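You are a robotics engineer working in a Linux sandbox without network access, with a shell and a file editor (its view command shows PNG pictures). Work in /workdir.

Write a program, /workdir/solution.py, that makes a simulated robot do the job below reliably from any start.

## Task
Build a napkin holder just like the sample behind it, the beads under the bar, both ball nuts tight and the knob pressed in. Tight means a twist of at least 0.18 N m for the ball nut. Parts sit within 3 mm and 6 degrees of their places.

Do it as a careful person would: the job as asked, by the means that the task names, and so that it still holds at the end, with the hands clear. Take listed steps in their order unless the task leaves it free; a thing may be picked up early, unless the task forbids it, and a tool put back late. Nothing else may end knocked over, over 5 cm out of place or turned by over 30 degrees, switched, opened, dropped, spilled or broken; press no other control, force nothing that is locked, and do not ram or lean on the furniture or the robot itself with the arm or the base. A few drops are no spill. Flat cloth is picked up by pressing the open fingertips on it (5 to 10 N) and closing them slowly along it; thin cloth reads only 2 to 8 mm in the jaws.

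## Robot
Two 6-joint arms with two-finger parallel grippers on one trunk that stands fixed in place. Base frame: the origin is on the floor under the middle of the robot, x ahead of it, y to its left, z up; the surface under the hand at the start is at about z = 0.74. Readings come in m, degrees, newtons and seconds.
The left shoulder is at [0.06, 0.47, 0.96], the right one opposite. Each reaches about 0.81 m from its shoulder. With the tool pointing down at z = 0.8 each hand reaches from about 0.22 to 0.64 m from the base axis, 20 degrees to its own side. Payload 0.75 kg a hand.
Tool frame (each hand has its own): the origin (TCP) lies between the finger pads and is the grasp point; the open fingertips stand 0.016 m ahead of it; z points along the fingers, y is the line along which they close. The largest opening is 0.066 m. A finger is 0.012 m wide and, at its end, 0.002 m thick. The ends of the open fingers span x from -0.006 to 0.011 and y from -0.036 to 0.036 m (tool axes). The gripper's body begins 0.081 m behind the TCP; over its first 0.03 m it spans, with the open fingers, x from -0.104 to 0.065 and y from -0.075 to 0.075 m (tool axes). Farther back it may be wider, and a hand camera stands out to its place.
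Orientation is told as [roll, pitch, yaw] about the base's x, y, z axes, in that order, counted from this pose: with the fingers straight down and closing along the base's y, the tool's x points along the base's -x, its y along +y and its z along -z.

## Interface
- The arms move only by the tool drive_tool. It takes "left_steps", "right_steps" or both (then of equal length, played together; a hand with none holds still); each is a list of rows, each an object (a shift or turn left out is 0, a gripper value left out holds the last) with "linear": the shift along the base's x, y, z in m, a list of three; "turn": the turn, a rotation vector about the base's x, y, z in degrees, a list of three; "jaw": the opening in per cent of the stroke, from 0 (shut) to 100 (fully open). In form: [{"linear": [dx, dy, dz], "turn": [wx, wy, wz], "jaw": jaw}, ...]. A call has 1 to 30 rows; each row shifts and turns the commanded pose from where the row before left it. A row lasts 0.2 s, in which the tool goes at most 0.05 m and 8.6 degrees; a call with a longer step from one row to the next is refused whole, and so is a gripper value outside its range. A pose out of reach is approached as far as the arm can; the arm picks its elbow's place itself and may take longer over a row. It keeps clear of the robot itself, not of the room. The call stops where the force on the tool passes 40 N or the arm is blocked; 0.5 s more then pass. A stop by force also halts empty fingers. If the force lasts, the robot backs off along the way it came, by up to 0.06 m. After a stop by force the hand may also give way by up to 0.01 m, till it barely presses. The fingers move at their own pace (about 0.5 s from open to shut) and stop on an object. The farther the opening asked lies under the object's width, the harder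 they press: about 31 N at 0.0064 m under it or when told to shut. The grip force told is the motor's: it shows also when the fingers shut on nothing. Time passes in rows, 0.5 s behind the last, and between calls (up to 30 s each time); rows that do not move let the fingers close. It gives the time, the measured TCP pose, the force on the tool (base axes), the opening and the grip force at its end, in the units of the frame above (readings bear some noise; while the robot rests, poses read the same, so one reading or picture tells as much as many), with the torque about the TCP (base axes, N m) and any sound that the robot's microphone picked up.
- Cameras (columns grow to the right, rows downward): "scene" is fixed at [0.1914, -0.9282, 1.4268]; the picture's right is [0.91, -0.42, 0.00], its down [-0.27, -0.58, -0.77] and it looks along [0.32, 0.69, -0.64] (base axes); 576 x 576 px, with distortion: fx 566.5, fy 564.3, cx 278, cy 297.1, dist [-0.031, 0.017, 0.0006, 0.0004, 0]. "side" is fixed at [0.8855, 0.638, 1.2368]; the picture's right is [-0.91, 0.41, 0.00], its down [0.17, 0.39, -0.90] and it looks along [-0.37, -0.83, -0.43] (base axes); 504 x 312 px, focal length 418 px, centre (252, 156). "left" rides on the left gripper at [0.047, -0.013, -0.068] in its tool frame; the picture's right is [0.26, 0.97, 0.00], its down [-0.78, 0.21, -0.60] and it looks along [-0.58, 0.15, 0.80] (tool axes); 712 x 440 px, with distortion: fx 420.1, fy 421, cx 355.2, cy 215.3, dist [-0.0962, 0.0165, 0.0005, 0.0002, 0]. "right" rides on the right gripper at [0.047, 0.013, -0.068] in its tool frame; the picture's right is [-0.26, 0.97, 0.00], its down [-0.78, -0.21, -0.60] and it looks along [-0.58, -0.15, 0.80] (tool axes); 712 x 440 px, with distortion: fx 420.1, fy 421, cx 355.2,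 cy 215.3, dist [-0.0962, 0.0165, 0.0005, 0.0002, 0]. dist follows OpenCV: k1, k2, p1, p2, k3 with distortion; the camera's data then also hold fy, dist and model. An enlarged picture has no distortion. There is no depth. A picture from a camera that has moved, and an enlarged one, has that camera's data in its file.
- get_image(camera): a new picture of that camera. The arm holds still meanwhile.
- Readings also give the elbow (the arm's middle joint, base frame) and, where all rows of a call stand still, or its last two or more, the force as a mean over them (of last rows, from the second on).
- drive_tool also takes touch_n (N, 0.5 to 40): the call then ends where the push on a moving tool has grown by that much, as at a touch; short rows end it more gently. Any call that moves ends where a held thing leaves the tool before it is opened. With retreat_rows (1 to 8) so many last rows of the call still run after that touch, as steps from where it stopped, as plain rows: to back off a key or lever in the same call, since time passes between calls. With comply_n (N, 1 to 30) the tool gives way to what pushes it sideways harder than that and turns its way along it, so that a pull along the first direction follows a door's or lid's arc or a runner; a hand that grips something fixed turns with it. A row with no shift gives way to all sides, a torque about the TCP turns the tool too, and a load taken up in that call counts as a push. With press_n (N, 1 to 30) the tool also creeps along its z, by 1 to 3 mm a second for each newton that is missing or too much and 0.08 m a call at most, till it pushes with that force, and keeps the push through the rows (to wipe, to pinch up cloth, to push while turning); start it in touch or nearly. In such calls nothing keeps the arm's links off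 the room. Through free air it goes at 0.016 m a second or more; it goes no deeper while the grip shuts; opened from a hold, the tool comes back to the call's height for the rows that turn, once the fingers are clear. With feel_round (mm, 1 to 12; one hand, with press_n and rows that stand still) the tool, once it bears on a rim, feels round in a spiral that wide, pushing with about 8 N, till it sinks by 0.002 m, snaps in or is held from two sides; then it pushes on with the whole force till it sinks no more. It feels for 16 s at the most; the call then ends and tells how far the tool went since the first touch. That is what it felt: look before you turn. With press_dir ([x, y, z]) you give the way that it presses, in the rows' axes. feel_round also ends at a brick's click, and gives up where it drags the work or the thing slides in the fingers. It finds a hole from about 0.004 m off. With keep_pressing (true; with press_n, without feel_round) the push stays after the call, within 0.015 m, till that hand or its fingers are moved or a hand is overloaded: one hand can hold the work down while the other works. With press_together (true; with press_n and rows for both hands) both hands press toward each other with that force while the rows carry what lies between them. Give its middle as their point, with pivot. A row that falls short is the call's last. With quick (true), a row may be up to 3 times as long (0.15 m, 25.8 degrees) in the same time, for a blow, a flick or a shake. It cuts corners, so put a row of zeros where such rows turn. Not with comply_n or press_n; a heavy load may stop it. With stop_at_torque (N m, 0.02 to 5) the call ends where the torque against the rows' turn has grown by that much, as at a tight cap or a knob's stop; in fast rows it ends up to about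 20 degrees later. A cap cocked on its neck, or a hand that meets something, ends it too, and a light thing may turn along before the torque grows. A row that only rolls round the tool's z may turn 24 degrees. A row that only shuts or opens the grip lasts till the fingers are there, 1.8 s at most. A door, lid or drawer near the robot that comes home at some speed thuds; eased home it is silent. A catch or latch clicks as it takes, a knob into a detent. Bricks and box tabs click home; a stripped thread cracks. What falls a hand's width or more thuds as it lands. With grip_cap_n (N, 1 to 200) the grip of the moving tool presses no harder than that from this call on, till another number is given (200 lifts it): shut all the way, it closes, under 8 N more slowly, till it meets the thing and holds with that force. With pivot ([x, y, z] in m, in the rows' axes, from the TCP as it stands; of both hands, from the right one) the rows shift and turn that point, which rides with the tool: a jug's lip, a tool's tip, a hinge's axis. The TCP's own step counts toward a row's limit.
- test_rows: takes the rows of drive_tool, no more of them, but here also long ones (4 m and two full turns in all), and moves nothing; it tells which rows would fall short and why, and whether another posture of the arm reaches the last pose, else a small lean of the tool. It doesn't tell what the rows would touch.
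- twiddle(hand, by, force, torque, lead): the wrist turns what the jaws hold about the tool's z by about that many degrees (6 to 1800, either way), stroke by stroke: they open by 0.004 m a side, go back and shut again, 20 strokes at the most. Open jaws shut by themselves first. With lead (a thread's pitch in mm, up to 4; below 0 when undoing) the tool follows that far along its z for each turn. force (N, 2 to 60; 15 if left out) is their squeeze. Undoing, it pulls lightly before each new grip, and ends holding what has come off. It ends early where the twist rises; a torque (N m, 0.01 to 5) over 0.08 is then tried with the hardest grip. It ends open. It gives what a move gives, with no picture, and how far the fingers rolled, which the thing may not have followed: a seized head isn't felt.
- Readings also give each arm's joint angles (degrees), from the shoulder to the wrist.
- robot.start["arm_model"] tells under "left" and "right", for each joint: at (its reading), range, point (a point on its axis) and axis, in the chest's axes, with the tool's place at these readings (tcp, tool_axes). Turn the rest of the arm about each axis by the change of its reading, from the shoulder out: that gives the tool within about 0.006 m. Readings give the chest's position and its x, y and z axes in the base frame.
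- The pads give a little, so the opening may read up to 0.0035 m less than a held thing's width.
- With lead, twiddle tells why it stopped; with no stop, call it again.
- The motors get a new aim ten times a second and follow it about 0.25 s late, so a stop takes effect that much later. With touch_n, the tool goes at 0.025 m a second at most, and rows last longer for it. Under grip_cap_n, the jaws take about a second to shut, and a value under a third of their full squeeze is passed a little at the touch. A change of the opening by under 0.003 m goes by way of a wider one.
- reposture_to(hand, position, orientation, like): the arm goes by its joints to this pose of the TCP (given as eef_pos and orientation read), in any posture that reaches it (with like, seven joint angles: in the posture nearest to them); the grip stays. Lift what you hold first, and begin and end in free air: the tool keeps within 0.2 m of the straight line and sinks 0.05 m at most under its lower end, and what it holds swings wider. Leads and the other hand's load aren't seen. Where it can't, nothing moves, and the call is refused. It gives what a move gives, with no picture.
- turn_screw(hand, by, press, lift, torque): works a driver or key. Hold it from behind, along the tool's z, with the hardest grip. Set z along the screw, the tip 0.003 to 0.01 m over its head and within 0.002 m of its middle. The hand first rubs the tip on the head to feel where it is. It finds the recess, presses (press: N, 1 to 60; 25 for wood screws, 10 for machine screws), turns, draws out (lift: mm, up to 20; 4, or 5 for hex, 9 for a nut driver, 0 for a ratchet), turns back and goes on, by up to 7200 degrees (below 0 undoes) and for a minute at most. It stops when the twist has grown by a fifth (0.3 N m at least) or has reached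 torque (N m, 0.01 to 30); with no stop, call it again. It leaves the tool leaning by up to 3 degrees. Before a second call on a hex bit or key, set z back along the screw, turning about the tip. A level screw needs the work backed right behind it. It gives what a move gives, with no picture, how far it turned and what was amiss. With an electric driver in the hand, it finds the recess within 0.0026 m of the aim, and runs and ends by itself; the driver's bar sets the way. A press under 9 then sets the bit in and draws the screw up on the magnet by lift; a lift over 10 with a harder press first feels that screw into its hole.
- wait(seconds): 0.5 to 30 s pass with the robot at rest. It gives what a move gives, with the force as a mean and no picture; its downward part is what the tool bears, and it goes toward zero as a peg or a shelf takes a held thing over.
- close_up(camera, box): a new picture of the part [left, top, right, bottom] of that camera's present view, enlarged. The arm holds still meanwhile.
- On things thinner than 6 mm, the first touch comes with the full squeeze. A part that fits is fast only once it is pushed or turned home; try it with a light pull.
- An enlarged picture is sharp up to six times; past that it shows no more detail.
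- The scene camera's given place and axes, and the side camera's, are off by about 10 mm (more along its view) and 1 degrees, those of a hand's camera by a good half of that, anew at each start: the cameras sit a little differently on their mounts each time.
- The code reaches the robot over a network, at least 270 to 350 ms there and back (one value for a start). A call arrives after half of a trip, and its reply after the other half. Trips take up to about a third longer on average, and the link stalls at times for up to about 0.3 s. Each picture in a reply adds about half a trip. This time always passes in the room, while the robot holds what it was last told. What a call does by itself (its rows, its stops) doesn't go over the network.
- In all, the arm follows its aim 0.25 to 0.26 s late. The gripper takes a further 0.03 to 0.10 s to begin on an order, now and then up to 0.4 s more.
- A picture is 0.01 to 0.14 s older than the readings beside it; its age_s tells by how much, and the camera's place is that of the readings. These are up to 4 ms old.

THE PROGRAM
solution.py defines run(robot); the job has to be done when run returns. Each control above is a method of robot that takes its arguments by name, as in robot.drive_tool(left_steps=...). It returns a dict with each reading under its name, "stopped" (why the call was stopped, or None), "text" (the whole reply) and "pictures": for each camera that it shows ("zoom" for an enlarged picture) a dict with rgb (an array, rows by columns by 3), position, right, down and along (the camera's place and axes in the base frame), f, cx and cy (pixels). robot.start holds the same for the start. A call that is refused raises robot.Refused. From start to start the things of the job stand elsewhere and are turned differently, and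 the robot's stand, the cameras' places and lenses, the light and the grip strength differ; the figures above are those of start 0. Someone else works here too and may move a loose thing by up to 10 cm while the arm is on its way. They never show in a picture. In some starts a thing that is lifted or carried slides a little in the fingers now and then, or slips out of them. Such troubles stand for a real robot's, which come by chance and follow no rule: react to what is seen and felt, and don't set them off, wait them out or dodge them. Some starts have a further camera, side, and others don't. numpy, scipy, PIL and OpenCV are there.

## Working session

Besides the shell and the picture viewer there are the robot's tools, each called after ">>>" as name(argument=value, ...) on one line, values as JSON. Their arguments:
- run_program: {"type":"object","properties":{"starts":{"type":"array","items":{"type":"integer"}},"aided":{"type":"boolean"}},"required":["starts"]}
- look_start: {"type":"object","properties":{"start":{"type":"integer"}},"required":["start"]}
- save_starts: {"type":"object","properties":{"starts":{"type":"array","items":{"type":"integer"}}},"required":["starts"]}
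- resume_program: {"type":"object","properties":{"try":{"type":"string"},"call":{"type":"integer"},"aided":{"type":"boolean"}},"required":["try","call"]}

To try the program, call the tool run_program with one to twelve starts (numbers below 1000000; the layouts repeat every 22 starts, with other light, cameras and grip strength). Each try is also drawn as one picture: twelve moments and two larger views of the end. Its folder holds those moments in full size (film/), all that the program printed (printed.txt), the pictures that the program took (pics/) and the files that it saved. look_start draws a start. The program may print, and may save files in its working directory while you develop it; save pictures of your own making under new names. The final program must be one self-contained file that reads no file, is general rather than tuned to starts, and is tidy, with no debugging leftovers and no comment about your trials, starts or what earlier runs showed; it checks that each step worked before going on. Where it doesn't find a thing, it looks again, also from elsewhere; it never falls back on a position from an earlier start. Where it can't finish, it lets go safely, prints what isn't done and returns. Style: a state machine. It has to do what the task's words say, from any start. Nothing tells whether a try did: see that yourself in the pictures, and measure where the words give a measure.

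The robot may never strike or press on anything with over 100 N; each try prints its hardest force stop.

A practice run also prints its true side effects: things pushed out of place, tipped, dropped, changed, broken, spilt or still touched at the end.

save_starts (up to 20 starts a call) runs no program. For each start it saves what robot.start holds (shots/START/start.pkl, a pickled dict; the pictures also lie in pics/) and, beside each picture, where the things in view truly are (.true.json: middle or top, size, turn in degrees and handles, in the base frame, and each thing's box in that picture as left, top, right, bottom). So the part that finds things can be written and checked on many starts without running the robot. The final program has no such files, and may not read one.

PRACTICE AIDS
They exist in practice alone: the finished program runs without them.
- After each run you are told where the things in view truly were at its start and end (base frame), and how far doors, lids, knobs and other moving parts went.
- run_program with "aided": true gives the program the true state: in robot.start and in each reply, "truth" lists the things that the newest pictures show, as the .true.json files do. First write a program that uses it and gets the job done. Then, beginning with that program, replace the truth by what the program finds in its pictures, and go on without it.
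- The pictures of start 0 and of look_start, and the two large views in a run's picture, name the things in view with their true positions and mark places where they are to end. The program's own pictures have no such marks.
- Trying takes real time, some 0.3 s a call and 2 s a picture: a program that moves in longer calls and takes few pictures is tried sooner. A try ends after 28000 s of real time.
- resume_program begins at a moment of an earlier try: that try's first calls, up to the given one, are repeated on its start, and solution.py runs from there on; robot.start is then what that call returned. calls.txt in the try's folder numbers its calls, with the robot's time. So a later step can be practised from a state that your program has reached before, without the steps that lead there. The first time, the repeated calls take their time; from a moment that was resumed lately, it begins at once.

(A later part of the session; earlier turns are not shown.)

```bash
cd /workdir; cat src/f_kit.py; cat src/i_eyes.py
```

```text
# ---------------------------------------------------------------- kinds of parts

TEAL = (-2.5, -3.0, -0.6), (1.5, -0.22, 0.4)        # bounds on the hues of View.hues
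BRASS = (-1.8, 0.05, 0.52), (1.5, 0.8, 3.0), (0.5, -0.05, 0.28), (2.0, 0.25, 3.0)
PALE = (-0.7, 0.08, 0.1), (1.2, 0.42, 0.58)
DARK = (-3.0, 0.06, -0.1), (-0.2, 0.55, 0.4)
WALNUT = (-1.5, 0.1, -0.1), (0.05, 0.5, 0.3)
GREY_GREEN = (-0.4, -0.25, -0.15), (1.0, 0.1, 0.24)
BOARD_HUES = vec(-0.03, 0.05)                       # of the rack and the tray, to a camera with no colour cast

TIP = mm(3.1, 0, 16)                                # the middle of the fingertips' ends, in the tool's axes
ON_SIDE = rot_x(math.pi / 2)
HALF_TURNS = [np.eye(3), rot_z(math.pi), rot_x(math.pi), rot_y(math.pi)]


def turns(step, over=360):
    return [rot_z(a * DEG) for a in range(0, over, step)]


class Grasp:
    """A way to pinch a part: the tool's pose T in the part's axes, the width there, and the gap left beside it when open.

    With a fitting grasp the part can be put in its place. A skewed one turns into its plain one as the fingers shut."""

    def __init__(self, T, width, cost=0.0, fitting=True, gap=4 * MM, plain=None):
        self.T, self.width, self.cost, self.fitting, self.gap, self.plain = T, width, cost, fitting, gap, plain or self


def pinch(width, floor, tilt, along=0, cost=0.0, fitting=True, frame=np.eye(3), skews=()):
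    """Grasps that close along the frame's y, tilted along its x, with the fingers' lowest corner at the height floor."""
    t = tilt * DEG
    T = pose(mm(along + 3.5 * math.sin(t), 0, floor + 5 * abs(math.sin(t))), tool_axes(0, t)) @ pose(-TIP)
    plain = Grasp(pose(R=frame) @ T, width * MM, cost + ((tilt - 6) / 35) ** 2, fitting)
    grasps, middle = [plain], pose(mm(along, 0, floor + 4))
    for yaw, lean in skews:
        skewed = shifted(middle @ pose(R=rot_z(yaw * DEG) @ rot_x(lean * DEG)) @ inv(middle) @ T, mm(0, 0, 0.1 * abs(lean)))
        grasps.append(Grasp(pose(R=frame) @ skewed, plain.width, abs(yaw) / 10 + abs(lean) / 5, fitting,
                            (4 + 0.1 * abs(yaw) + 0.08 * abs(lean)) * MM, plain))
    return grasps


class Kind:
    """What is known of a sort of part: its looks, the turns that leave it the same, how it can lie and be held."""

    def __init__(self, name, shape, tint, alike, rests, grasps, stands=True):
        self.name, self.shape, self.tint, self.grasps, self.stands = name, shape, tint, sum(grasps, []), stands
        self.alike = np.array([pose(R=R) for R in alike])
        self.rests = [pose(mm(0, 0, height), R) for R, height in rests]
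        corners = np.vstack(shape.solids)
        self.low, self.high = corners.min(0), corners.max(0)
        self.length, self.depth = float((self.high - self.low).max()), -self.low[2]
        self.round = len(alike) > 4
        steps = [np.linspace(a, b, math.ceil((b - a) / 0.014) + 1) for a, b in zip(self.low, self.high)]
        self.bulk = np.array(list(itertools.product(*steps)))

    def resting(self, rests):
        """These rests, turned about the vertical in steps so fine that one of them matches."""
        step = 3 if self.length > 0.1 else 6 if self.length > 0.05 else 15
        poses = []
        for rest in rests:
            over = step if self.round and abs(rest[2, 2]) > 0.99 else 360 if len(self.alike) == 24 else 180
            poses += [pose(R=R) @ rest for R in turns(step, over)]
        return poses


def ring_kind(name, tint, shape, radius, half_height, floor):
    grasps = [pinch(2 * radius, floor + raised, tilt, cost=0.5 * raised)
              for tilt in (-45, -30, -15, 0, 8, 16, 24, 32, 45, 60) for raised in (0, 1.5)]
    grasps += [pinch(2 * radius, floor + raised, tilt, fitting=False) for tilt in (-90, -75, 75, 90) for raised in (0, 2)]
    grasps += [pinch(2 * half_height, -2, tilt, along, 1.0, False, ON_SIDE) for tilt in (0, 20) for along in (-3, 0, 3)]
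    return Kind(name, shape, tint, [R @ F for R in turns(15) for F in HALF_TURNS[::2]],
                [(np.eye(3), half_height), (ON_SIDE, radius)], grasps)


def strip_kind(name, tint, shape, half_width, places):
    skews = sorted({(yaw * k, lean * j) for yaw, lean in ((12, 0), (24, 0), (0, 8), (0, 15), (15, 8), (24, 15))
                    for k in (-1, 1) for j in (-1, 1)})
    grasps = [pinch(2 * half_width, -4.5, tilt, along, (along / 25) ** 2 * 0.5, abs(along) <= 22, skews=skews * (tilt > 10))
              for tilt in (-15, 0, 10, 20, 30, 38) for along in places]
    grasps += [pinch(2 * half_width, -1.5, tilt, along, 1.5 + (along / 25) ** 2 * 0.5, abs(along) <= 22)
               for tilt in (0, 15) for along in places]
    grasps += [pinch(12, 2, tilt, along, (along / 25) ** 2 * 0.5, False, ON_SIDE) for tilt in (0, 15, 30) for along in places]
    return Kind(name, shape, tint, HALF_TURNS, [(np.eye(3), 6), (ON_SIDE, half_width)], grasps)


def spindle_kind(name, tint):
    grasps = [pinch(13, floor, tilt, cost=cost + 1.5 * (tilt < -9)) for floor, cost in ((-3, 0.0), (7, 0.3), (22.5, 1.2))
              for tilt in (-55, -40, -8, 0, 6, 12, 18, 28, 40, 55)]
    return Kind(name, spindle_shape(), tint, [R @ F for R in turns(15) for F in HALF_TURNS[::2]], [(ON_SIDE, 6.5)],
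                grasps, stands=False)


BEAD = ring_kind("bead", TEAL, bead_shape(), 9.4, 6, -4.5)
COLLAR = ring_kind("collar", BRASS, collar_shape(), 8, 4, -2.8)
BAR = strip_kind("bar", TEAL, bar_shape(), 12, (-84, -55, -22, 0, 22, 55, 84))
RAIL = strip_kind("rail", PALE, rail_shape(), 11, (-68, -45, -18, 0, 18, 45, 68))
DARK_SPINDLE = spindle_kind("dark spindle", DARK)
PALE_SPINDLE = spindle_kind("pale spindle", PALE)
PLATE = Kind("name plate", plate_shape(), PALE, HALF_TURNS[:2], [(np.eye(3), 14), (ON_SIDE, 3)],
             [pinch(6, 2, tilt, along, (along / 20) ** 2 * 0.5, skews=[(0, lean) for lean in (-26, -21, -16, -11, -6, 6, 11, 16, 21, 26)])
              for tilt in (-15, 0, 10, 20, 30, 40, 50) for along in (-28, -14, 0, 14, 28)])
NUT = Kind("ball nut", nut_shape(), DARK, turns(15), [(np.eye(3), 12.5)],
           [pinch(25, -7, 0, along=-3.1)] + [pinch(25, -7, tilt, fitting=False) for tilt in (-15, 12, 24, 35)])
KNOB = Kind("knob", knob_shape(), BRASS, turns(15), [(np.eye(3), 0), (rot_x(100 * DEG), 7.5), (rot_x(math.pi), 23)],
            [pinch(22, 12, tilt, cost=1.5 * (tilt < 0)) for tilt in (-50, -35, -15, 0, 8, 16, 24, 35, 50)], stands=False)
SPINDLES = (DARK_SPINDLE, PALE_SPINDLE)


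# ---------------------------------------------------------------- the holder


class Seat:
    """A place for a part in a fixture. Going down, the part first meets something at the first of the heights entries."""

    def __init__(self, kind, local, entries, push):
        self.kind, self.local, self.entries, self.push = kind, local, mm(*entries), push
        self.fixture, self.part, self.failures = None, None, 0
        self.snug = self.fast = False       # whether the part has been felt to meet its stop, and felt or heard to be fast
        self.done = False                   # whether it has been seen to be in place

    @property
    def T(self):
        return self.fixture.T @ self.local


def holder_seats(spindle_kinds):
    """The holder's seats in the order of work; the spindles' kinds are listed hole by hole."""
    def on_rods(kind, height, entries, push, R=None):
        return [Seat(kind, pose((x, 0, height * MM), R), entries, push) for x in (-ROD_X, ROD_X)]
    holes = [(x, y, 30 * MM) for x in (-ROD_X, ROD_X) for y in HOLES_Y]
    return [on_rods(BEAD, 6, [91.5], 0),
            [Seat(BAR, pose(mm(0, 0, 18)), [79.5], 0)],
            [Seat(kind, pose(hole), [10.5], 14) for kind, hole in zip(spindle_kinds, holes)],
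            [Seat(PLATE, pose((0, SLOT_Y, 17.8 * MM)), [8], 20)],
            on_rods(RAIL, 66, [31.5, 15.5, 10.5], 30, rot_z(math.pi / 2)),
            on_rods(COLLAR, 76, [19.5], 0),
            on_rods(NUT, 92.5, [11.5], 0),
            [Seat(KNOB, pose(mm(0, 0, 24)), [8], 28)]]


def rack_seats():
    sockets = [Seat(PALE_SPINDLE, pose(mm(x, y, 30)), [10.5], 0) for x in (-30, 40) for y in (-84, -28, 28, 84)]
    return sockets + [Seat(PLATE, pose(mm(110, 0, 17.8), rot_z(math.pi / 2)), [8], 0)]


SLOT = slot_shape()
BASE_MEMBERS = [(base_shape(), SAME), (SLOT, pose((0, SLOT_Y, 0)))]
TRAY_MEMBERS = [(block_shape(150, 120, 16), SAME)]
RACK_MEMBERS = TRAY_MEMBERS + [(SLOT, pose(mm(110, 0, 0), rot_z(math.pi / 2)))] + [
    (peg_shape(), pose(mm(-105, y, 0))) for y in (-84, -28, 28, 84)]
ON_PLINTH = pose(mm(0, 0, 20), rot_z(-35 * DEG))
SAMPLE_MEMBERS = [(block_shape(123, 128, 40), SAME)] + [(shape, ON_PLINTH @ M) for shape, M in BASE_MEMBERS + [
    (seat.kind.shape, seat.local) for group in holder_seats(SPINDLES * 4) for seat in group]]


# ---------------------------------------------------------------- looking

WORK = vec(0.17, -0.78, TABLE_Z), vec(0.85, 0.5, TRAY_Z)     # where the arms can get at things
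SURE, LIKELY = 0.8, 0.5                                      # the worth of a fit beyond doubt, and of one worth a closer look


class Eyes:
    """Takes the pictures and keeps the belief and the world in step with them."""

    def __init__(self, robot, belief, world):
        self.robot, self.belief, self.world = robot, belief, world
        self.told_scene = camera_pose(robot.start["pictures"]["scene"])
        belief.reset("scene", np.zeros(6), np.r_[0.01, 0.01, 0.015, vec(1, 1, 1) * DEG])
        self.refuted, self.casts = [], {"scene": [], "left": [], "right": []}

    def cast(self, camera):
        return np.median(self.casts[camera] or [(0, 0)], 0)

    def balance(self, camera, view, fixture):
        """Learn a camera's colour cast from the top of the rack or the tray."""
        pixels = view.project(apply(fixture.T, BASE_AREA))
        pixels = pixels[view.shows(pixels)]
        if fixture.tint is GREY_GREEN and len(pixels) > 300:
            self.casts[camera].append(np.median(-np.diff(np.log(view.sample(pixels) + 4)), 0) - BOARD_HUES)

    def scene_camera(self, error):
        return nudged(self.told_scene, error)

    def scene_views(self, corners=None):
        """The scene camera's picture, followed by enlargements that cover the table between two corners."""
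        views = [View(self.robot.get_image(camera="scene")["pictures"]["scene"])]
        self.align(views)
        if corners is not None:
            x, y = np.meshgrid(*(np.arange(corners[0][i], corners[1][i], 0.02) for i in (0, 1)))
            for box in tiles(views[0], views[0].project(np.c_[x.ravel(), y.ravel(), np.full(x.size, TRAY_Z)])):
                views.append(self.enlarged(box))
        return views

    def enlarged(self, box):
        view = View(self.robot.close_up(camera="scene", box=box)["pictures"]["zoom"], self.cast("scene"))
        view.T = self.scene_camera(self.belief["scene"]) @ inv(self.told_scene) @ view.T
        return view

    def scene_close_up(self, point):
        """An enlargement of the scene camera's picture about a point."""
        view = self.scene_views()[0]
        middle = np.clip(view.project(point)[0], 80, (view.width - 80, view.height - 80))
        return self.enlarged([int(edge) for edge in (*(middle - 80), *(middle + 80))])

    def align(self, views):
        """Give the scene camera's views the pose and the colour cast that it is now believed to have."""
        change = self.scene_camera(self.belief["scene"]) @ inv(views[0].T)
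        for view in views:
            view.T, view.cast = change @ view.T, self.cast("scene")

    def sighting(self, fixture, assumed, camera, names):
        """The pose at which the fixture appears to a camera that is assumed to stand at a given pose."""
        return (lambda *values: assumed @ inv(camera(*values[:-1])) @ level_pose(values[-1], fixture.level)), names + [fixture.name]

    def find_fixture(self, fixture, views, camera, names, corners=WORK):
        """Search the views for a fixture, whatever was known of its place; tells whether it was found."""
        taken = [other for other in self.world.fixtures if other is not fixture and other.found]
        fit = spot_fixture(views, fixture, self.world.dressed(fixture), corners, taken)
        if fit:
            self.belief.reset(fixture.name, vec(*fit.T[:2, 3], yaw_of(fit.T)), vec(0.05, 0.05, 0.2))
            seen, noise = fit.measurement()
            self.belief.update(*self.sighting(fixture, views[0].T, camera, names), seen, noise + spread(0.0005, 0.1))
        return fit is not None

    def confirm(self, fixture, views):
        """Tells whether the scene camera's views show a fixture where it is believed to stand."""
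        function, names = self.sighting(fixture, views[0].T, self.scene_camera, ["scene"])
        flat = overhead(views, *around(fixture.T[:3, 3], 0.23), 0.0015)
        fit = locate(flat, self.world.dressed(fixture), fixture.T, spread((0.004, 0.004, 0.003), (0.5, 0.5, 1.5)),
                     self.world.screens(flat, fixture.T, 0.2, fixture, *(part for part in self.world.parts if part.seat)))
        log("confirm", fixture.name, "%.2f/%d" % (fit.support, fit.count), difference(fit.T, fixture.T) * U6)  #dbg
        if fit.support < 0.55:
            return False
        self.belief.loosen(fixture.name, vec(0.001, 0.001, 0.5 * DEG))
        seen, noise = fit.measurement()
        return self.belief.update(function, names, seen, noise + spread(0.001, 0.2), 60) < 60

    def base_drawn(self, T, rod):
        """The base has been drawn to about T by a rod, and may have turned about that more or less than foreseen."""
        self.belief.reset("base", vec(*T[:2, 3], yaw_of(T)), vec(0.003, 0.003, 0.01))
        swivel = np.r_[np.cross(UP, -T[:3, :3] @ RODS[rod])[:2], 1] * 6 * DEG
        self.belief.covariance[np.ix_(*[self.belief.slots["base"]] * 2)] += np.outer(swivel, swivel)

    def hand_view(self, arm, picture=None):
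        picture = picture or self.robot.get_image(camera=arm.hand)["pictures"][arm.hand]
        arm.q = arm.agreed(arm.q, camera_pose(picture) @ inv(arm.told_mount), 0.5)
        view = View(picture, self.cast(arm.hand))
        view.T = arm.mount
        view.blind = cv2.dilate(view.covered(finger_solids(arm.width), SAME).astype(np.uint8), np.ones((7, 7), np.uint8)) > 0
        view.T = arm.T @ arm.mount
        return view

    def learn_mount(self, arm, picture=None):
        """Tell from the outline of the fingers how the camera sits on the hand; tells whether they were made out."""
        view = View(picture or self.robot.get_image(camera=arm.hand)["pictures"][arm.hand])
        assumed = view.T = arm.mount
        fit = locate(view, [(finger_edges(arm.width), SAME)], SAME, spread(0.007, 0.6, assumed[:3, 3], SAME))
        log("mount", arm.hand, fit.support, fit.count)  #dbg
        if fit.support > 0.5:
            seen, noise = fit.measurement()
            self.belief.update(lambda error: assumed @ inv(nudged(arm.told_mount, error)), arm.names[2:], seen,
                               noise + spread(0.0004, 0.25))
        return fit.support > 0.5

    def outline_shown(self, view, fixture, T):
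        """How many points of a fixture's outline the view would show if its camera stood at T."""
        view = copy.copy(view)
        view.T = T
        members, screens = self.world.landmarks(view, fixture)
        return len(contour(view, members, fixture.T, screens)[0])

    def displays(self, view, part):
        """Whether the view would show enough of a part to tell by."""
        screens = self.world.screens(view, part.T, part.kind.length / 2 + 0.01, part)
        return len(contour(view, part.members, part.T, screens, 3.0)[0]) > 45

    def look(self, arm):
        """Take a picture with the hand's camera and learn from the fixtures in it; view.marks lists those made out."""
        view = self.hand_view(arm)
        camera = arm.camera_function(arm.q)
        report = []  #dbg
        for fixture in self.world.fixtures[:3]:
            self.belief.loosen(fixture.name, fixture.loose)
            function, names = self.sighting(fixture, view.T, camera, arm.names)
            T, doubt = self.belief.predict(function, names)
            if self.outline_shown(view, fixture, view.T) < 70:
                continue
            members, screens = self.world.landmarks(view, fixture)
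            floor = spread(0.0002, 0.04, view.T[:3, 3], T)
            doubt = doubt * 2 + floor * 4
            fit = locate(view, members, T, doubt, screens, np.trace(doubt[:3, :3]) > 0.003 ** 2)
            if fit.support < 0.7:
                shifted_fit = locate(view, members, T, doubt + spread((0.012, 0.012, 1e-4), (0.01, 0.01, 5)), screens)
                if shifted_fit.support > max(fit.support + 0.12, 0.65) and shifted_fit.count > 100:
                    fit = shifted_fit
                    self.belief.loosen(fixture.name, vec(0.02, 0.02, 0.15))
                    report.append("shifted")  #dbg
            seen, noise = fit.measurement()
            surprise = -1  #dbg
            if fit.support > 0.55:
                surprise = self.belief.update(function, names, seen, noise + floor, 30)
                if surprise > 30 and fit.support > 0.7:
                    self.belief.loosen(fixture.name, vec(0.005, 0.005, 0.05))
                    surprise = self.belief.update(function, names, seen, noise + floor, 60)
                    report.append("loosened")  #dbg
                if surprise < 60:
                    view.marks.append(fixture)
                view.T = arm.T @ arm.mount
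                self.balance(arm.hand, view, fixture)
            report.append("%s %.2f/%d/%.0f" % (fixture.name, fit.support, fit.count, surprise))  #dbg
        log("look", arm.hand, *report)  #dbg
        note_view(self, arm, view)  #dbg
        return view

    def check_hold(self, view, arm):
        """Measure how the held part sits in the fingers; tells whether it could be made out."""
        part = arm.held
        pad = apply(arm.T, TIP - mm(0, 0, 3))
        fits, fit = [], None
        for shift, turn, enough in ((0.001, 2.0, 0.8), (0.004, 9.0, 0.7), (0.012, 9.0, 0)):
            axes = np.kron(np.eye(2), arm.T[:3, :3])
            turns_by = 0.02 if part.kind is NUT else vec(0.35, 1, 0.35) * turn
            doubt = carried(axes @ spread((shift, 0.0004, shift), turns_by) @ axes.T, pad, part.T[:3, 3])
            fits.append(locate(view, part.members, part.T, doubt, (), shift > 0.002))
            fit = fits[-1] if fit is None or fits[-1].support > fit.support + 0.08 else fit
            if fit.support > enough:
                break
        log("hold", part.kind.name, [(round(f.support, 2), f.count) for f in fits], difference(inv(arm.T) @ fit.T, part.local) * U6)  #dbg
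        if fit.support > 0.5:
            part.move(fit.T, arm=arm)
        note_part(part)  #dbg
        return fit.support > 0.5

    def inspect(self, view, seat, least=LIKELY):
        """Measure how high the part stands in a seat; tells whether it is there."""
        part = seat.part
        T = pose(seat.T[:3, 3] + UP * (part.T - seat.T)[2, 3], part.T[:3, :3])
        tilt = 2.5 if part.kind.length > 0.06 else 1.0
        doubt = spread((0.0005, 0.0005, 0.003), (tilt, tilt, 0.7), T[:3, 3] - UP * part.kind.depth, T)
        fit = match_part(view, self.world, part, T, doubt)
        log("inspect", part.kind.name, "%.2f %.2f/%d" % (fit.worth, fit.support, fit.count), difference(fit.T, pose(seat.T[:3, 3], T[:3, :3])) * U6)  #dbg
        if fit.worth > least:
            part.move(fit.T, seat)
        note_part(part)  #dbg
        return fit.worth > least

    def follow_nut(self, arm, seat):
        """Find the nut that the hand works on, which also tells where its rod has got to; tells whether it is there."""
        view, nut = self.hand_view(arm), seat.part
        fit = locate(view, nut.members, nut.T, spread((0.004, 0.004, 0.003), 0.1))
        log("nut", "%.2f/%d" % (fit.support, fit.count), (fit.T - seat.T)[:3, 3] * 1e3, "in hand", apply(inv(arm.T), fit.T[:3, 3]) * 1e3)  #dbg
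        note_view(self, arm, view)  #dbg
        if fit.support > 0.62:
            self.base_drawn(shifted(seat.fixture.T, (fit.T - seat.T)[:3, 3]), int(seat.local[0, 3] > 0))
            nut.move(fit.T, seat)
        note_part(nut)  #dbg
        return fit.support > 0.62

    def search(self, view, part, zone):
        """The best fit of a loose part in an overhead view, among all the ways in which it can lie."""
        kind, best = part.kind, None
        for rests in (kind.rests[:1], kind.rests[1:]):
            if rests and (best is None or best.worth < SURE):
                best = max(spot_part(view, self.world, part, rests, 4, zone) + [best] * bool(best), key=lambda fit: fit.worth, default=None)
        return best

    def refind(self, view, part, reach):
        """Find a part in a hand's picture, within reach of where it was thought to be; tells whether it is there."""
        T, world = part.T, self.world
        fit = match_part(view, world, part, T, spread((0.002, 0.002, 0.0005), (0.7, 0.7, 1) if part.seat else (1.5, 1.5, 2)))
        log("refind", part.kind.name, "%.2f %.2f/%d" % (fit.worth, fit.support, fit.count), difference(fit.T, T) * U6)  #dbg
        if not part.seat and fit.support > 0.88 and fit.count > 60:
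            fit.worth = max(fit.worth, 0.7)
        seated = part.seat is not None and fit.worth > LIKELY
        if not seated and (fit.worth < SURE or part.kind.length > 0.1):
            flat = overhead([view], *around(T[:3, 3], reach + part.kind.length / 2 + 0.01), 0.001)
            rough = self.search(flat, part, lambda points: np.linalg.norm((points - T[:3, 3])[:, :2], axis=1) < reach)
            if rough:
                turned = pose(UP * nearest_rest(part.kind, rough.T)[0][2, 3], rough.T[:3, :3])
                other = identify(view, world, Relief(world.things(part)), part, view.project(rough.T[:3, 3]), turned)
                log("  other", "%.2f %.2f %.2f/%d" % (rough.worth, other.worth, other.support, other.count), difference(other.T, T) * U6)  #dbg
                fit = other if other.worth > fit.worth + 0.02 else fit
        found = fit.worth > LIKELY and fit.count > 30
        if found:
            part.move(fit.T, part.seat if seated else None)
        note_part(part)  #dbg
        return found

    def doubted(self, kind, points):
        """Whether a part of this kind has been looked for in vain at each of the points."""
        return np.any([np.linalg.norm((points - place)[..., :2], axis=-1) < 0.015 for other, place in self.refuted if other is kind], 0)

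    def find_parts(self, views, parts, margin, corners=WORK):
        """Make sure of these parts, and look for the missing ones in the rack and up to margin outside the fixtures' outline."""
        world = self.world
        flat = overhead(views, *corners, 0.001)
        for part in [part for part in parts if part.local is not None and steep(flat, part.T[:3, 3])]:
            if match_part(flat, world, part, part.T, spread((0.003, 0.003, 0.001), (0.7, 0.7, 2))).worth < 0.8 * LIKELY:
                log("gone", part.kind.name, part.T[:3, 3])  #dbg
                part.lose()
        self.find_stored(flat, parts)
        for sure in (True, False):
            absent = set()
            for part in sorted(parts, key=lambda part: -part.kind.length):
                if part.local is None and part.kind not in absent:
                    fit = self.search(flat, part, lambda points: (world.beyond(points) < margin) & steep(flat, points)
                                      & ~self.doubted(part.kind, points))
                    log("search", part.kind.name, fit and (round(float(fit.worth), 2), fit.T[:3, 3] * 1e3, fit.T[2, :3]))  #dbg
                    if fit and fit.worth > (SURE if sure or part.kind is RAIL else 0.72 if part.kind.tint in (PALE, DARK) else LIKELY):
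                        part.move(fit.T)
                    else:
                        absent.add(part.kind)
                        parts = [other for other in parts if other.kind is not part.kind or fit and fit.worth > LIKELY / 2]

    def find_seated(self, view, parts, seats):
        """Look for missing parts in these seats."""
        for seat, part in itertools.product(seats, parts):
            if not seat.part and part.local is None and part.kind is seat.kind:
                part.move(seat.T, seat)
                if not self.inspect(view, seat, 0.62):
                    part.move(None)

    def find_stored(self, view, parts):
        """Look for missing parts in the rack; a spindle's wood is judged against the rack's own colour."""
        ground = view.project(apply(self.world.rack.T, BASE_AREA))
        ground = ground[view.shows(ground)]
        for seat in self.world.stores:
            kinds = SPINDLES if seat.kind in SPINDLES else [seat.kind]
            missing = [part for part in parts if part.local is None and part.kind in kinds]
            if missing and not seat.part and len(ground) > 50 and steep(view, seat.T[:3, 3]):
                fit = match_part(view, self.world, missing[0], seat.T, spread(0.001, 0.5), False)
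                v, u = np.nonzero(within(view, fit.pixels))
                if fit.support > 0.62 and fit.count > 20 and len(u):
                    pale = paleness(view, np.c_[u, v]) - paleness(view, ground) > 0.95
                    kind = min(kinds, key=lambda kind: (bool(self.doubted(kind, seat.T[:3, 3])), (kind.tint is PALE) != pale))
                    log("stored", kind.name, "%.2f %.2f" % (fit.support, paleness(view, np.c_[u, v]) - paleness(view, ground)))  #dbg
                    for part in [part for part in missing if part.kind is kind and (pale or kind in SPINDLES)][:1]:
                        part.move(seat.T, seat)

    def sample_woods(self, view):
        """How pale each of the sample's spindles looks beside the others; not a number for those that are hidden.

        From above, their tips show in the rails' holes; a view from lower down shows their sides."""
        sample, woods = self.world.sample, []
        fit = locate(view, sample.members, sample.T, spread((0.005, 0.005, 0.002), (0.3, 0.3, 1)))
        eye = apply(inv(fit.T), view.T[:3, 3])
        overhead_view = unit(eye - UP * 0.08)[2] > 0.66
        tip = np.array([1.2 * MM * heading(angle) for angle in range(6)]) + UP * (PALE_SPINDLE.high[2] + 0.0007)
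        for shape, M in sample.members:
            if any(shape is kind.shape for kind in SPINDLES):
                side = np.outer(np.linspace(-27, 27, 28) * MM, UP) + 0.007 * unit((eye - M[:3, 3]) * vec(1, 1, 0))
                points = M[:3, 3] + (tip if overhead_view else side)
                hidden = np.any([other.hides(apply(inv(N), eye), apply(inv(N), points), 0.002) for other, N in sample.members
                                 if (other is NUT.shape if overhead_view else N is not M)], 0)
                pixels = view.project(apply(fit.T, points))
                pixels = pixels[view.shows(pixels) & ~hidden]
                woods.append(paleness(view, pixels) if len(pixels) > 5 and fit.support > 0.6 else math.nan)
        woods = np.array(woods)
        log("sample", "%.2f/%d" % (fit.support, fit.count), unit(eye - UP * 0.08)[2], woods)  #dbg
        return woods - (np.nanmin(woods) + np.nanmax(woods)) / 2 if np.isfinite(woods).sum() > 3 else woods * math.nan
```

```bash
cd /workdir; cat src/c_shapes.py | sed -n 1,128p | grep -v "^$" | sed -n 40,120p; cat tools/lg.sh; grep -h -E "second|sink|MOVE rail" runs/029_start4400/out.txt | tail -62 | cut -c1-140
```

```text
    for k in (-1, 1):
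        shape.circle(mm(0, 0, 4 * k), 3.5 * MM, k, hole=True)
        shape.rim(4 * k * MM, 7.3 * MM, UP * k, vec(1, 0, k)).rim(3.3 * k * MM, 8 * MM, vec(1, 0, k), vec(1, 0, 0))
        shape.post(7.3 * MM, 4 * k * MM, 3.3 * k * MM, top_radius=8 * MM)
    return shape.post(8 * MM, -3.3 * MM, 3.3 * MM)
def bead_shape():
    shape = Shape().ball(mm(0, 0, 0), 9.22 * MM, -6 * MM, 6 * MM)
    for k in (-1, 1):
        shape.circle(mm(0, 0, 6 * k), 3.4 * MM, k, hole=True).rim(6 * k * MM, 7 * MM, UP * k, vec(1, 0, 0.8 * k))
        shape.post(7 * MM, 6 * k * MM, 0, top_radius=9.2 * MM)
    return shape
def strip_shape(half_length, half_width, holes):
    shape = Shape().box(mm(-half_length, -half_width, -6), mm(half_length, half_width, 6))
    for x, radius in holes:
        for k in (-1, 1):
            shape.circle(mm(x, 0, 6 * k), radius * MM, k, hole=True)
    return shape
def rail_shape():
    return strip_shape(75, 11, [(0, 3.6), (-31, 4.2), (31, 4.2), (-60, 4.2), (60, 4.2)])
def bar_shape():
    return strip_shape(94, 12, [(0, 3.6), (-80, 3.8), (80, 3.8)])
def plate_shape():
    return Shape().box(mm(-35, -3, -14), mm(35, 3, 14))
def nut_shape():
    shape = Shape().ball(mm(0, 0, 0), 12.5 * MM, -10.3 * MM).round(mm((7, -12.5), (7, -10.4)), step=0.0005)
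    shape.circle(mm(0, 0, -12.5), 7 * MM, -1, n=28).circle(mm(0, 0, -12.5), 3.2 * MM, -1, hole=True)
    for k in (-1, 1):
        shape.post(12.5 * MM, 0, 7 * MM * k, top_radius=10.4 * MM).post(10.4 * MM, 7 * MM * k, 12 * MM * k, top_radius=4.5 * MM)
    return shape
def knob_shape():
    crown = [(7.9 + 3 * math.cos(a), 20 + 3 * math.sin(a)) for a in np.linspace(0, 1.4, 36)]
    shape = Shape().round(mm((2.8, -8), (3.8, -7), (3.8, 0))).round(mm((8, 0), (8, 3), (5, 6), (5, 10), (10.9, 13), *crown))
    outward = vec(1, 0, 0)
    shape.rim(0, 8 * MM, -UP, outward).rim(13 * MM, 10.9 * MM, vec(1, 0, -2), outward)
    shape.rim(-7 * MM, 3.8 * MM, vec(1, 0, -1), outward).ball(mm(0, 0, 20), 10.9 * MM, 19 * MM, 21.6 * MM)
    return shape.post(10.9 * MM, 13 * MM, 21.5 * MM).post(8 * MM, 0, 3 * MM).post(4.5 * MM, -8 * MM, 13 * MM)
def finger_edges(width):
    """The outline of the two fingers that their own camera sees, in the tool's axes."""
    shape = Shape()
    for k in (-1, 1):
        def at(x, y, z):
            return vec(x * MM, k * (width / 2 + y * MM), z * MM)
        inward, front = vec(0, -k, 0), vec(1, 0, 0)
        near, far = at(8.1, 0.07, 16), at(-1.9, 0.07, 16)
        shape.line(near, far, inward, inward, 0.0005, -UP).line(far, at(-15.8, 3.9, -24), inward, inward, 0.0007, front)
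        shape.line(at(8.1, 1.6, 16), at(16.25, 18.9, -24), front, front, 0.0007, inward)
        shape.line(near, at(16.06, 3.9, -24), inward, inward, 0.001)
    return shape
def finger_solids(width):
    tip = mm((8.1, 0, 16), (-1.9, 0, 16), (8.1, 1.6, 16), (-1.9, 1.6, 16),
             (17.5, 4.4, -30), (-18, 4.4, -30), (17.5, 21.5, -30), (-18, 21.5, -30))
    root = mm((17.5, 4.4, -30), (-18, 4.4, -30), (17.5, 24, -28), (-18, 24, -28), (24, 12, -34),
              (26, 12, -60), (26, 36, -60), (24, 33, -34), (-24, 5, -60), (-24, 36, -60))
    return [(corners + vec(0, width / 2, 0)) * vec(1, k, 1) for k in (-1, 1) for corners in (tip, root)]
#!/bin/bash
# lg.sh run first last [extra filter]
awk -v a=$2 -v b=$3 '{n=substr($1,2)+0} n>=a && n<=b' /workdir/runs/$1/out.txt | grep -v "stored\|\] search\|STATE\|${4:-zzzz}" | cut -c1-${W:-150}
[296] sink [ 0.07  0.27 -4.18] [2.6 0.8 0.9] 2.5
[446] sink [ 1.75 -0.76 -0.39] [-2.8  2.   4.4] 0.0
[447] sink [ 2.14 -1.22 -0.2 ] [-0.5  0.3  6.8] 2.5
[456] sink [-0.02  0.13 -0.27] [ 2.3 -3.5  0.9] 0.0
[457] sink [-1.06  0.54 -7.17] [-1.1  0.9  0.7] 2.5
[481] sink [ 0.31 -0.01 -1.01] [ 1.  -0.6  4.7] 0.0
[482] sink [-1.4   0.2  -5.36] [-0.2  0.   1.9] 2.5
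[510] sink [-0.09  0.2  -0.19] [-0.4 -1.3  1.2] 0.0
[511] sink [-0.18  0.38 -1.66] [-2.3  2.9  3.5] 2.5
[512] sink [-0.14  0.38 -1.74] [0.3 0.3 5.2] 5.0
[513] sink [-1.14  1.94 -7.2 ] [ 0.7 -2.   2.9] 7.5
[557] sink [ 0.07 -0.53 -1.04] [0.3 0.  2.2] 0.0
[558] sink [-0.75  0.29 -5.27] [ 0.4 -0.3  1.6] 2.5
[577] sink [-0.76  0.35 -3.01] [1.  0.8 1.1] 0.0
[578] sink [-1.19  0.18 -4.53] [2.2 0.6 1.5] 2.5
[610] sink [ 1.07 -0.32 -0.4 ] [-1.6  2.5  3.4] 0.0
[611] sink [ 0.74 -0.91 -1.22] [-1.8  1.   5.2] 2.5
[612] sink [ 0.7  -0.87 -1.34] [-0.7 -0.7  7.2] 5.0
[623] sink [ 0.56 -0.09 -0.16] [-0.2  0.2  1. ] 0.0
[624] sink [ 0.19  0.16 -1.13] [-3.2  5.1  3.2] 2.5
[625] sink [-0.29  0.99 -4.26] [-0.1 -2.1  1.6] 5.0
[651] sink [ 0.59 -0.32  0.98] [ 0.7 -1.   1.6] 0.0
[652] sink [-0.44  0.88 -2.95] [-2.   0.6  1.3] 2.5
[653] sink [-0.92  0.85 -6.  ] [ 3.1 -4.8  2. ] 5.0
[671] sink [-0.38  0.58 -3.02] [0.9 0.7 2.1] 0.0
[672] sink [-0.74 -0.13 -5.55] [-3.1 -3.1  2. ] 2.5
[747] sink [ 0.51 -0.11 -2.12] [1.  0.1 1.3] 0.0
[748] sink [-0.3  -0.82 -3.55] [-1.  -2.1  4.3] 2.5
[757] MOVE rail right 0.2/0.3 True [ 0.45 -0.6   0.76] [ 0.55 -0.2   0.83]
[775] sink [ 0.64  0.2  -0.05] [ 1.4 -1.1  2.2] 0.0
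[776] sink [ 0.13 -0.47 -3.18] [ 1.4 -0.1  1.8] 2.5
[777] sink [-0.92 -0.29 -5.7 ] [-0.1 -0.6  1.6] 5.0
[780] second [0.1  0.33 5.24] [ 1.3 -0.3  2.4]
[781] sink [0.95 0.67 1.2 ] [ 0.  -1.6  9.1] 0.0
[782] second [0.65 0.65 1.13] [-4.  -3.1  7.8]
[783] second [1.14 0.37 1.07] [-0.3 -1.9  6.6]
[784] second [1.1  0.74 1.04] [ 1.5 -1.4 11.4]
[785] second [1.39 0.66 1.05] [-2.  -1.4  8.9]
[786] second [1.76 0.69 0.73] [ 2.9 -0.5  9.8]
[787] second [1.72 1.01 0.89] [ 1.2 -1.8  9.5]
[788] second [-0.37  1.05 -5.57] [ 1.3 -0.1  1.5]
[788] second [-0.37  1.05 -0.57] [ 1.3 -0.1  1.5]
[789] sink [-0.35  0.68 -2.18] [ 0.2 -0.1  0.7] 2.5
[790] sink [-0.43  0.62 -2.98] [2.6 0.7 1.2] 5.0
[791] sink [-0.77 -0.19 -5.6 ] [2.7 0.5 2.3] 7.5
[798] MOVE rail right 0.3/0.4 True [ 0.32 -0.29  0.75] [ 0.39 -0.19  0.83]
[816] sink [-0.07  0.01 -4.15] [-0.9 -0.1  2.3] 0.0
[817] second [-0.03 -0.08  5.34] [ 0.8 -0.4  2.4]
[818] sink [ 0.01 -0.15  1.39] [-2.5 -3.8 14.3] 0.0
[819] second [ 1.08 -0.31  1.57] [-3.4 -2.9 13.2]
[820] second [ 0.67 -0.17  1.56] [-2.9 -3.1  9.7]
[821] second [ 0.94 -0.22  1.72] [-1.8 -4.4 12.3]
[822] second [1.16 0.16 2.02] [-2.7 -3.8 11.6]
[823] second [0.74 0.08 1.39] [-3.5 -4.7 11.3]
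[824] second [0.81 0.16 1.57] [-3.9 -4.3 12.4]
[825] second [0.99 0.27 1.59] [-1.8 -3.4 10. ]
[826] second [0.97 0.32 1.83] [-3.5 -4.6 11.1]
[827] second [0.92 0.45 1.62] [-2.1 -3.   9.3]
[855] MOVE rail right 0.0/0.1 True [ 0.4  -0.24  0.81] [ 0.38 -0.19  0.83]
[857] MOVE rail right 0.2/7.0 False [ 0.41 -0.22  0.82] [ 0.47 -0.43  0.77]
[879] MOVE rail right 0.4/7.3 False [ 0.41 -0.22  0.82] [ 0.47 -0.43  0.77]
[976] MOVE rail right 0.0/0.1 True [ 0.4  -0.24  0.81] [ 0.38 -0.19  0.83]
```

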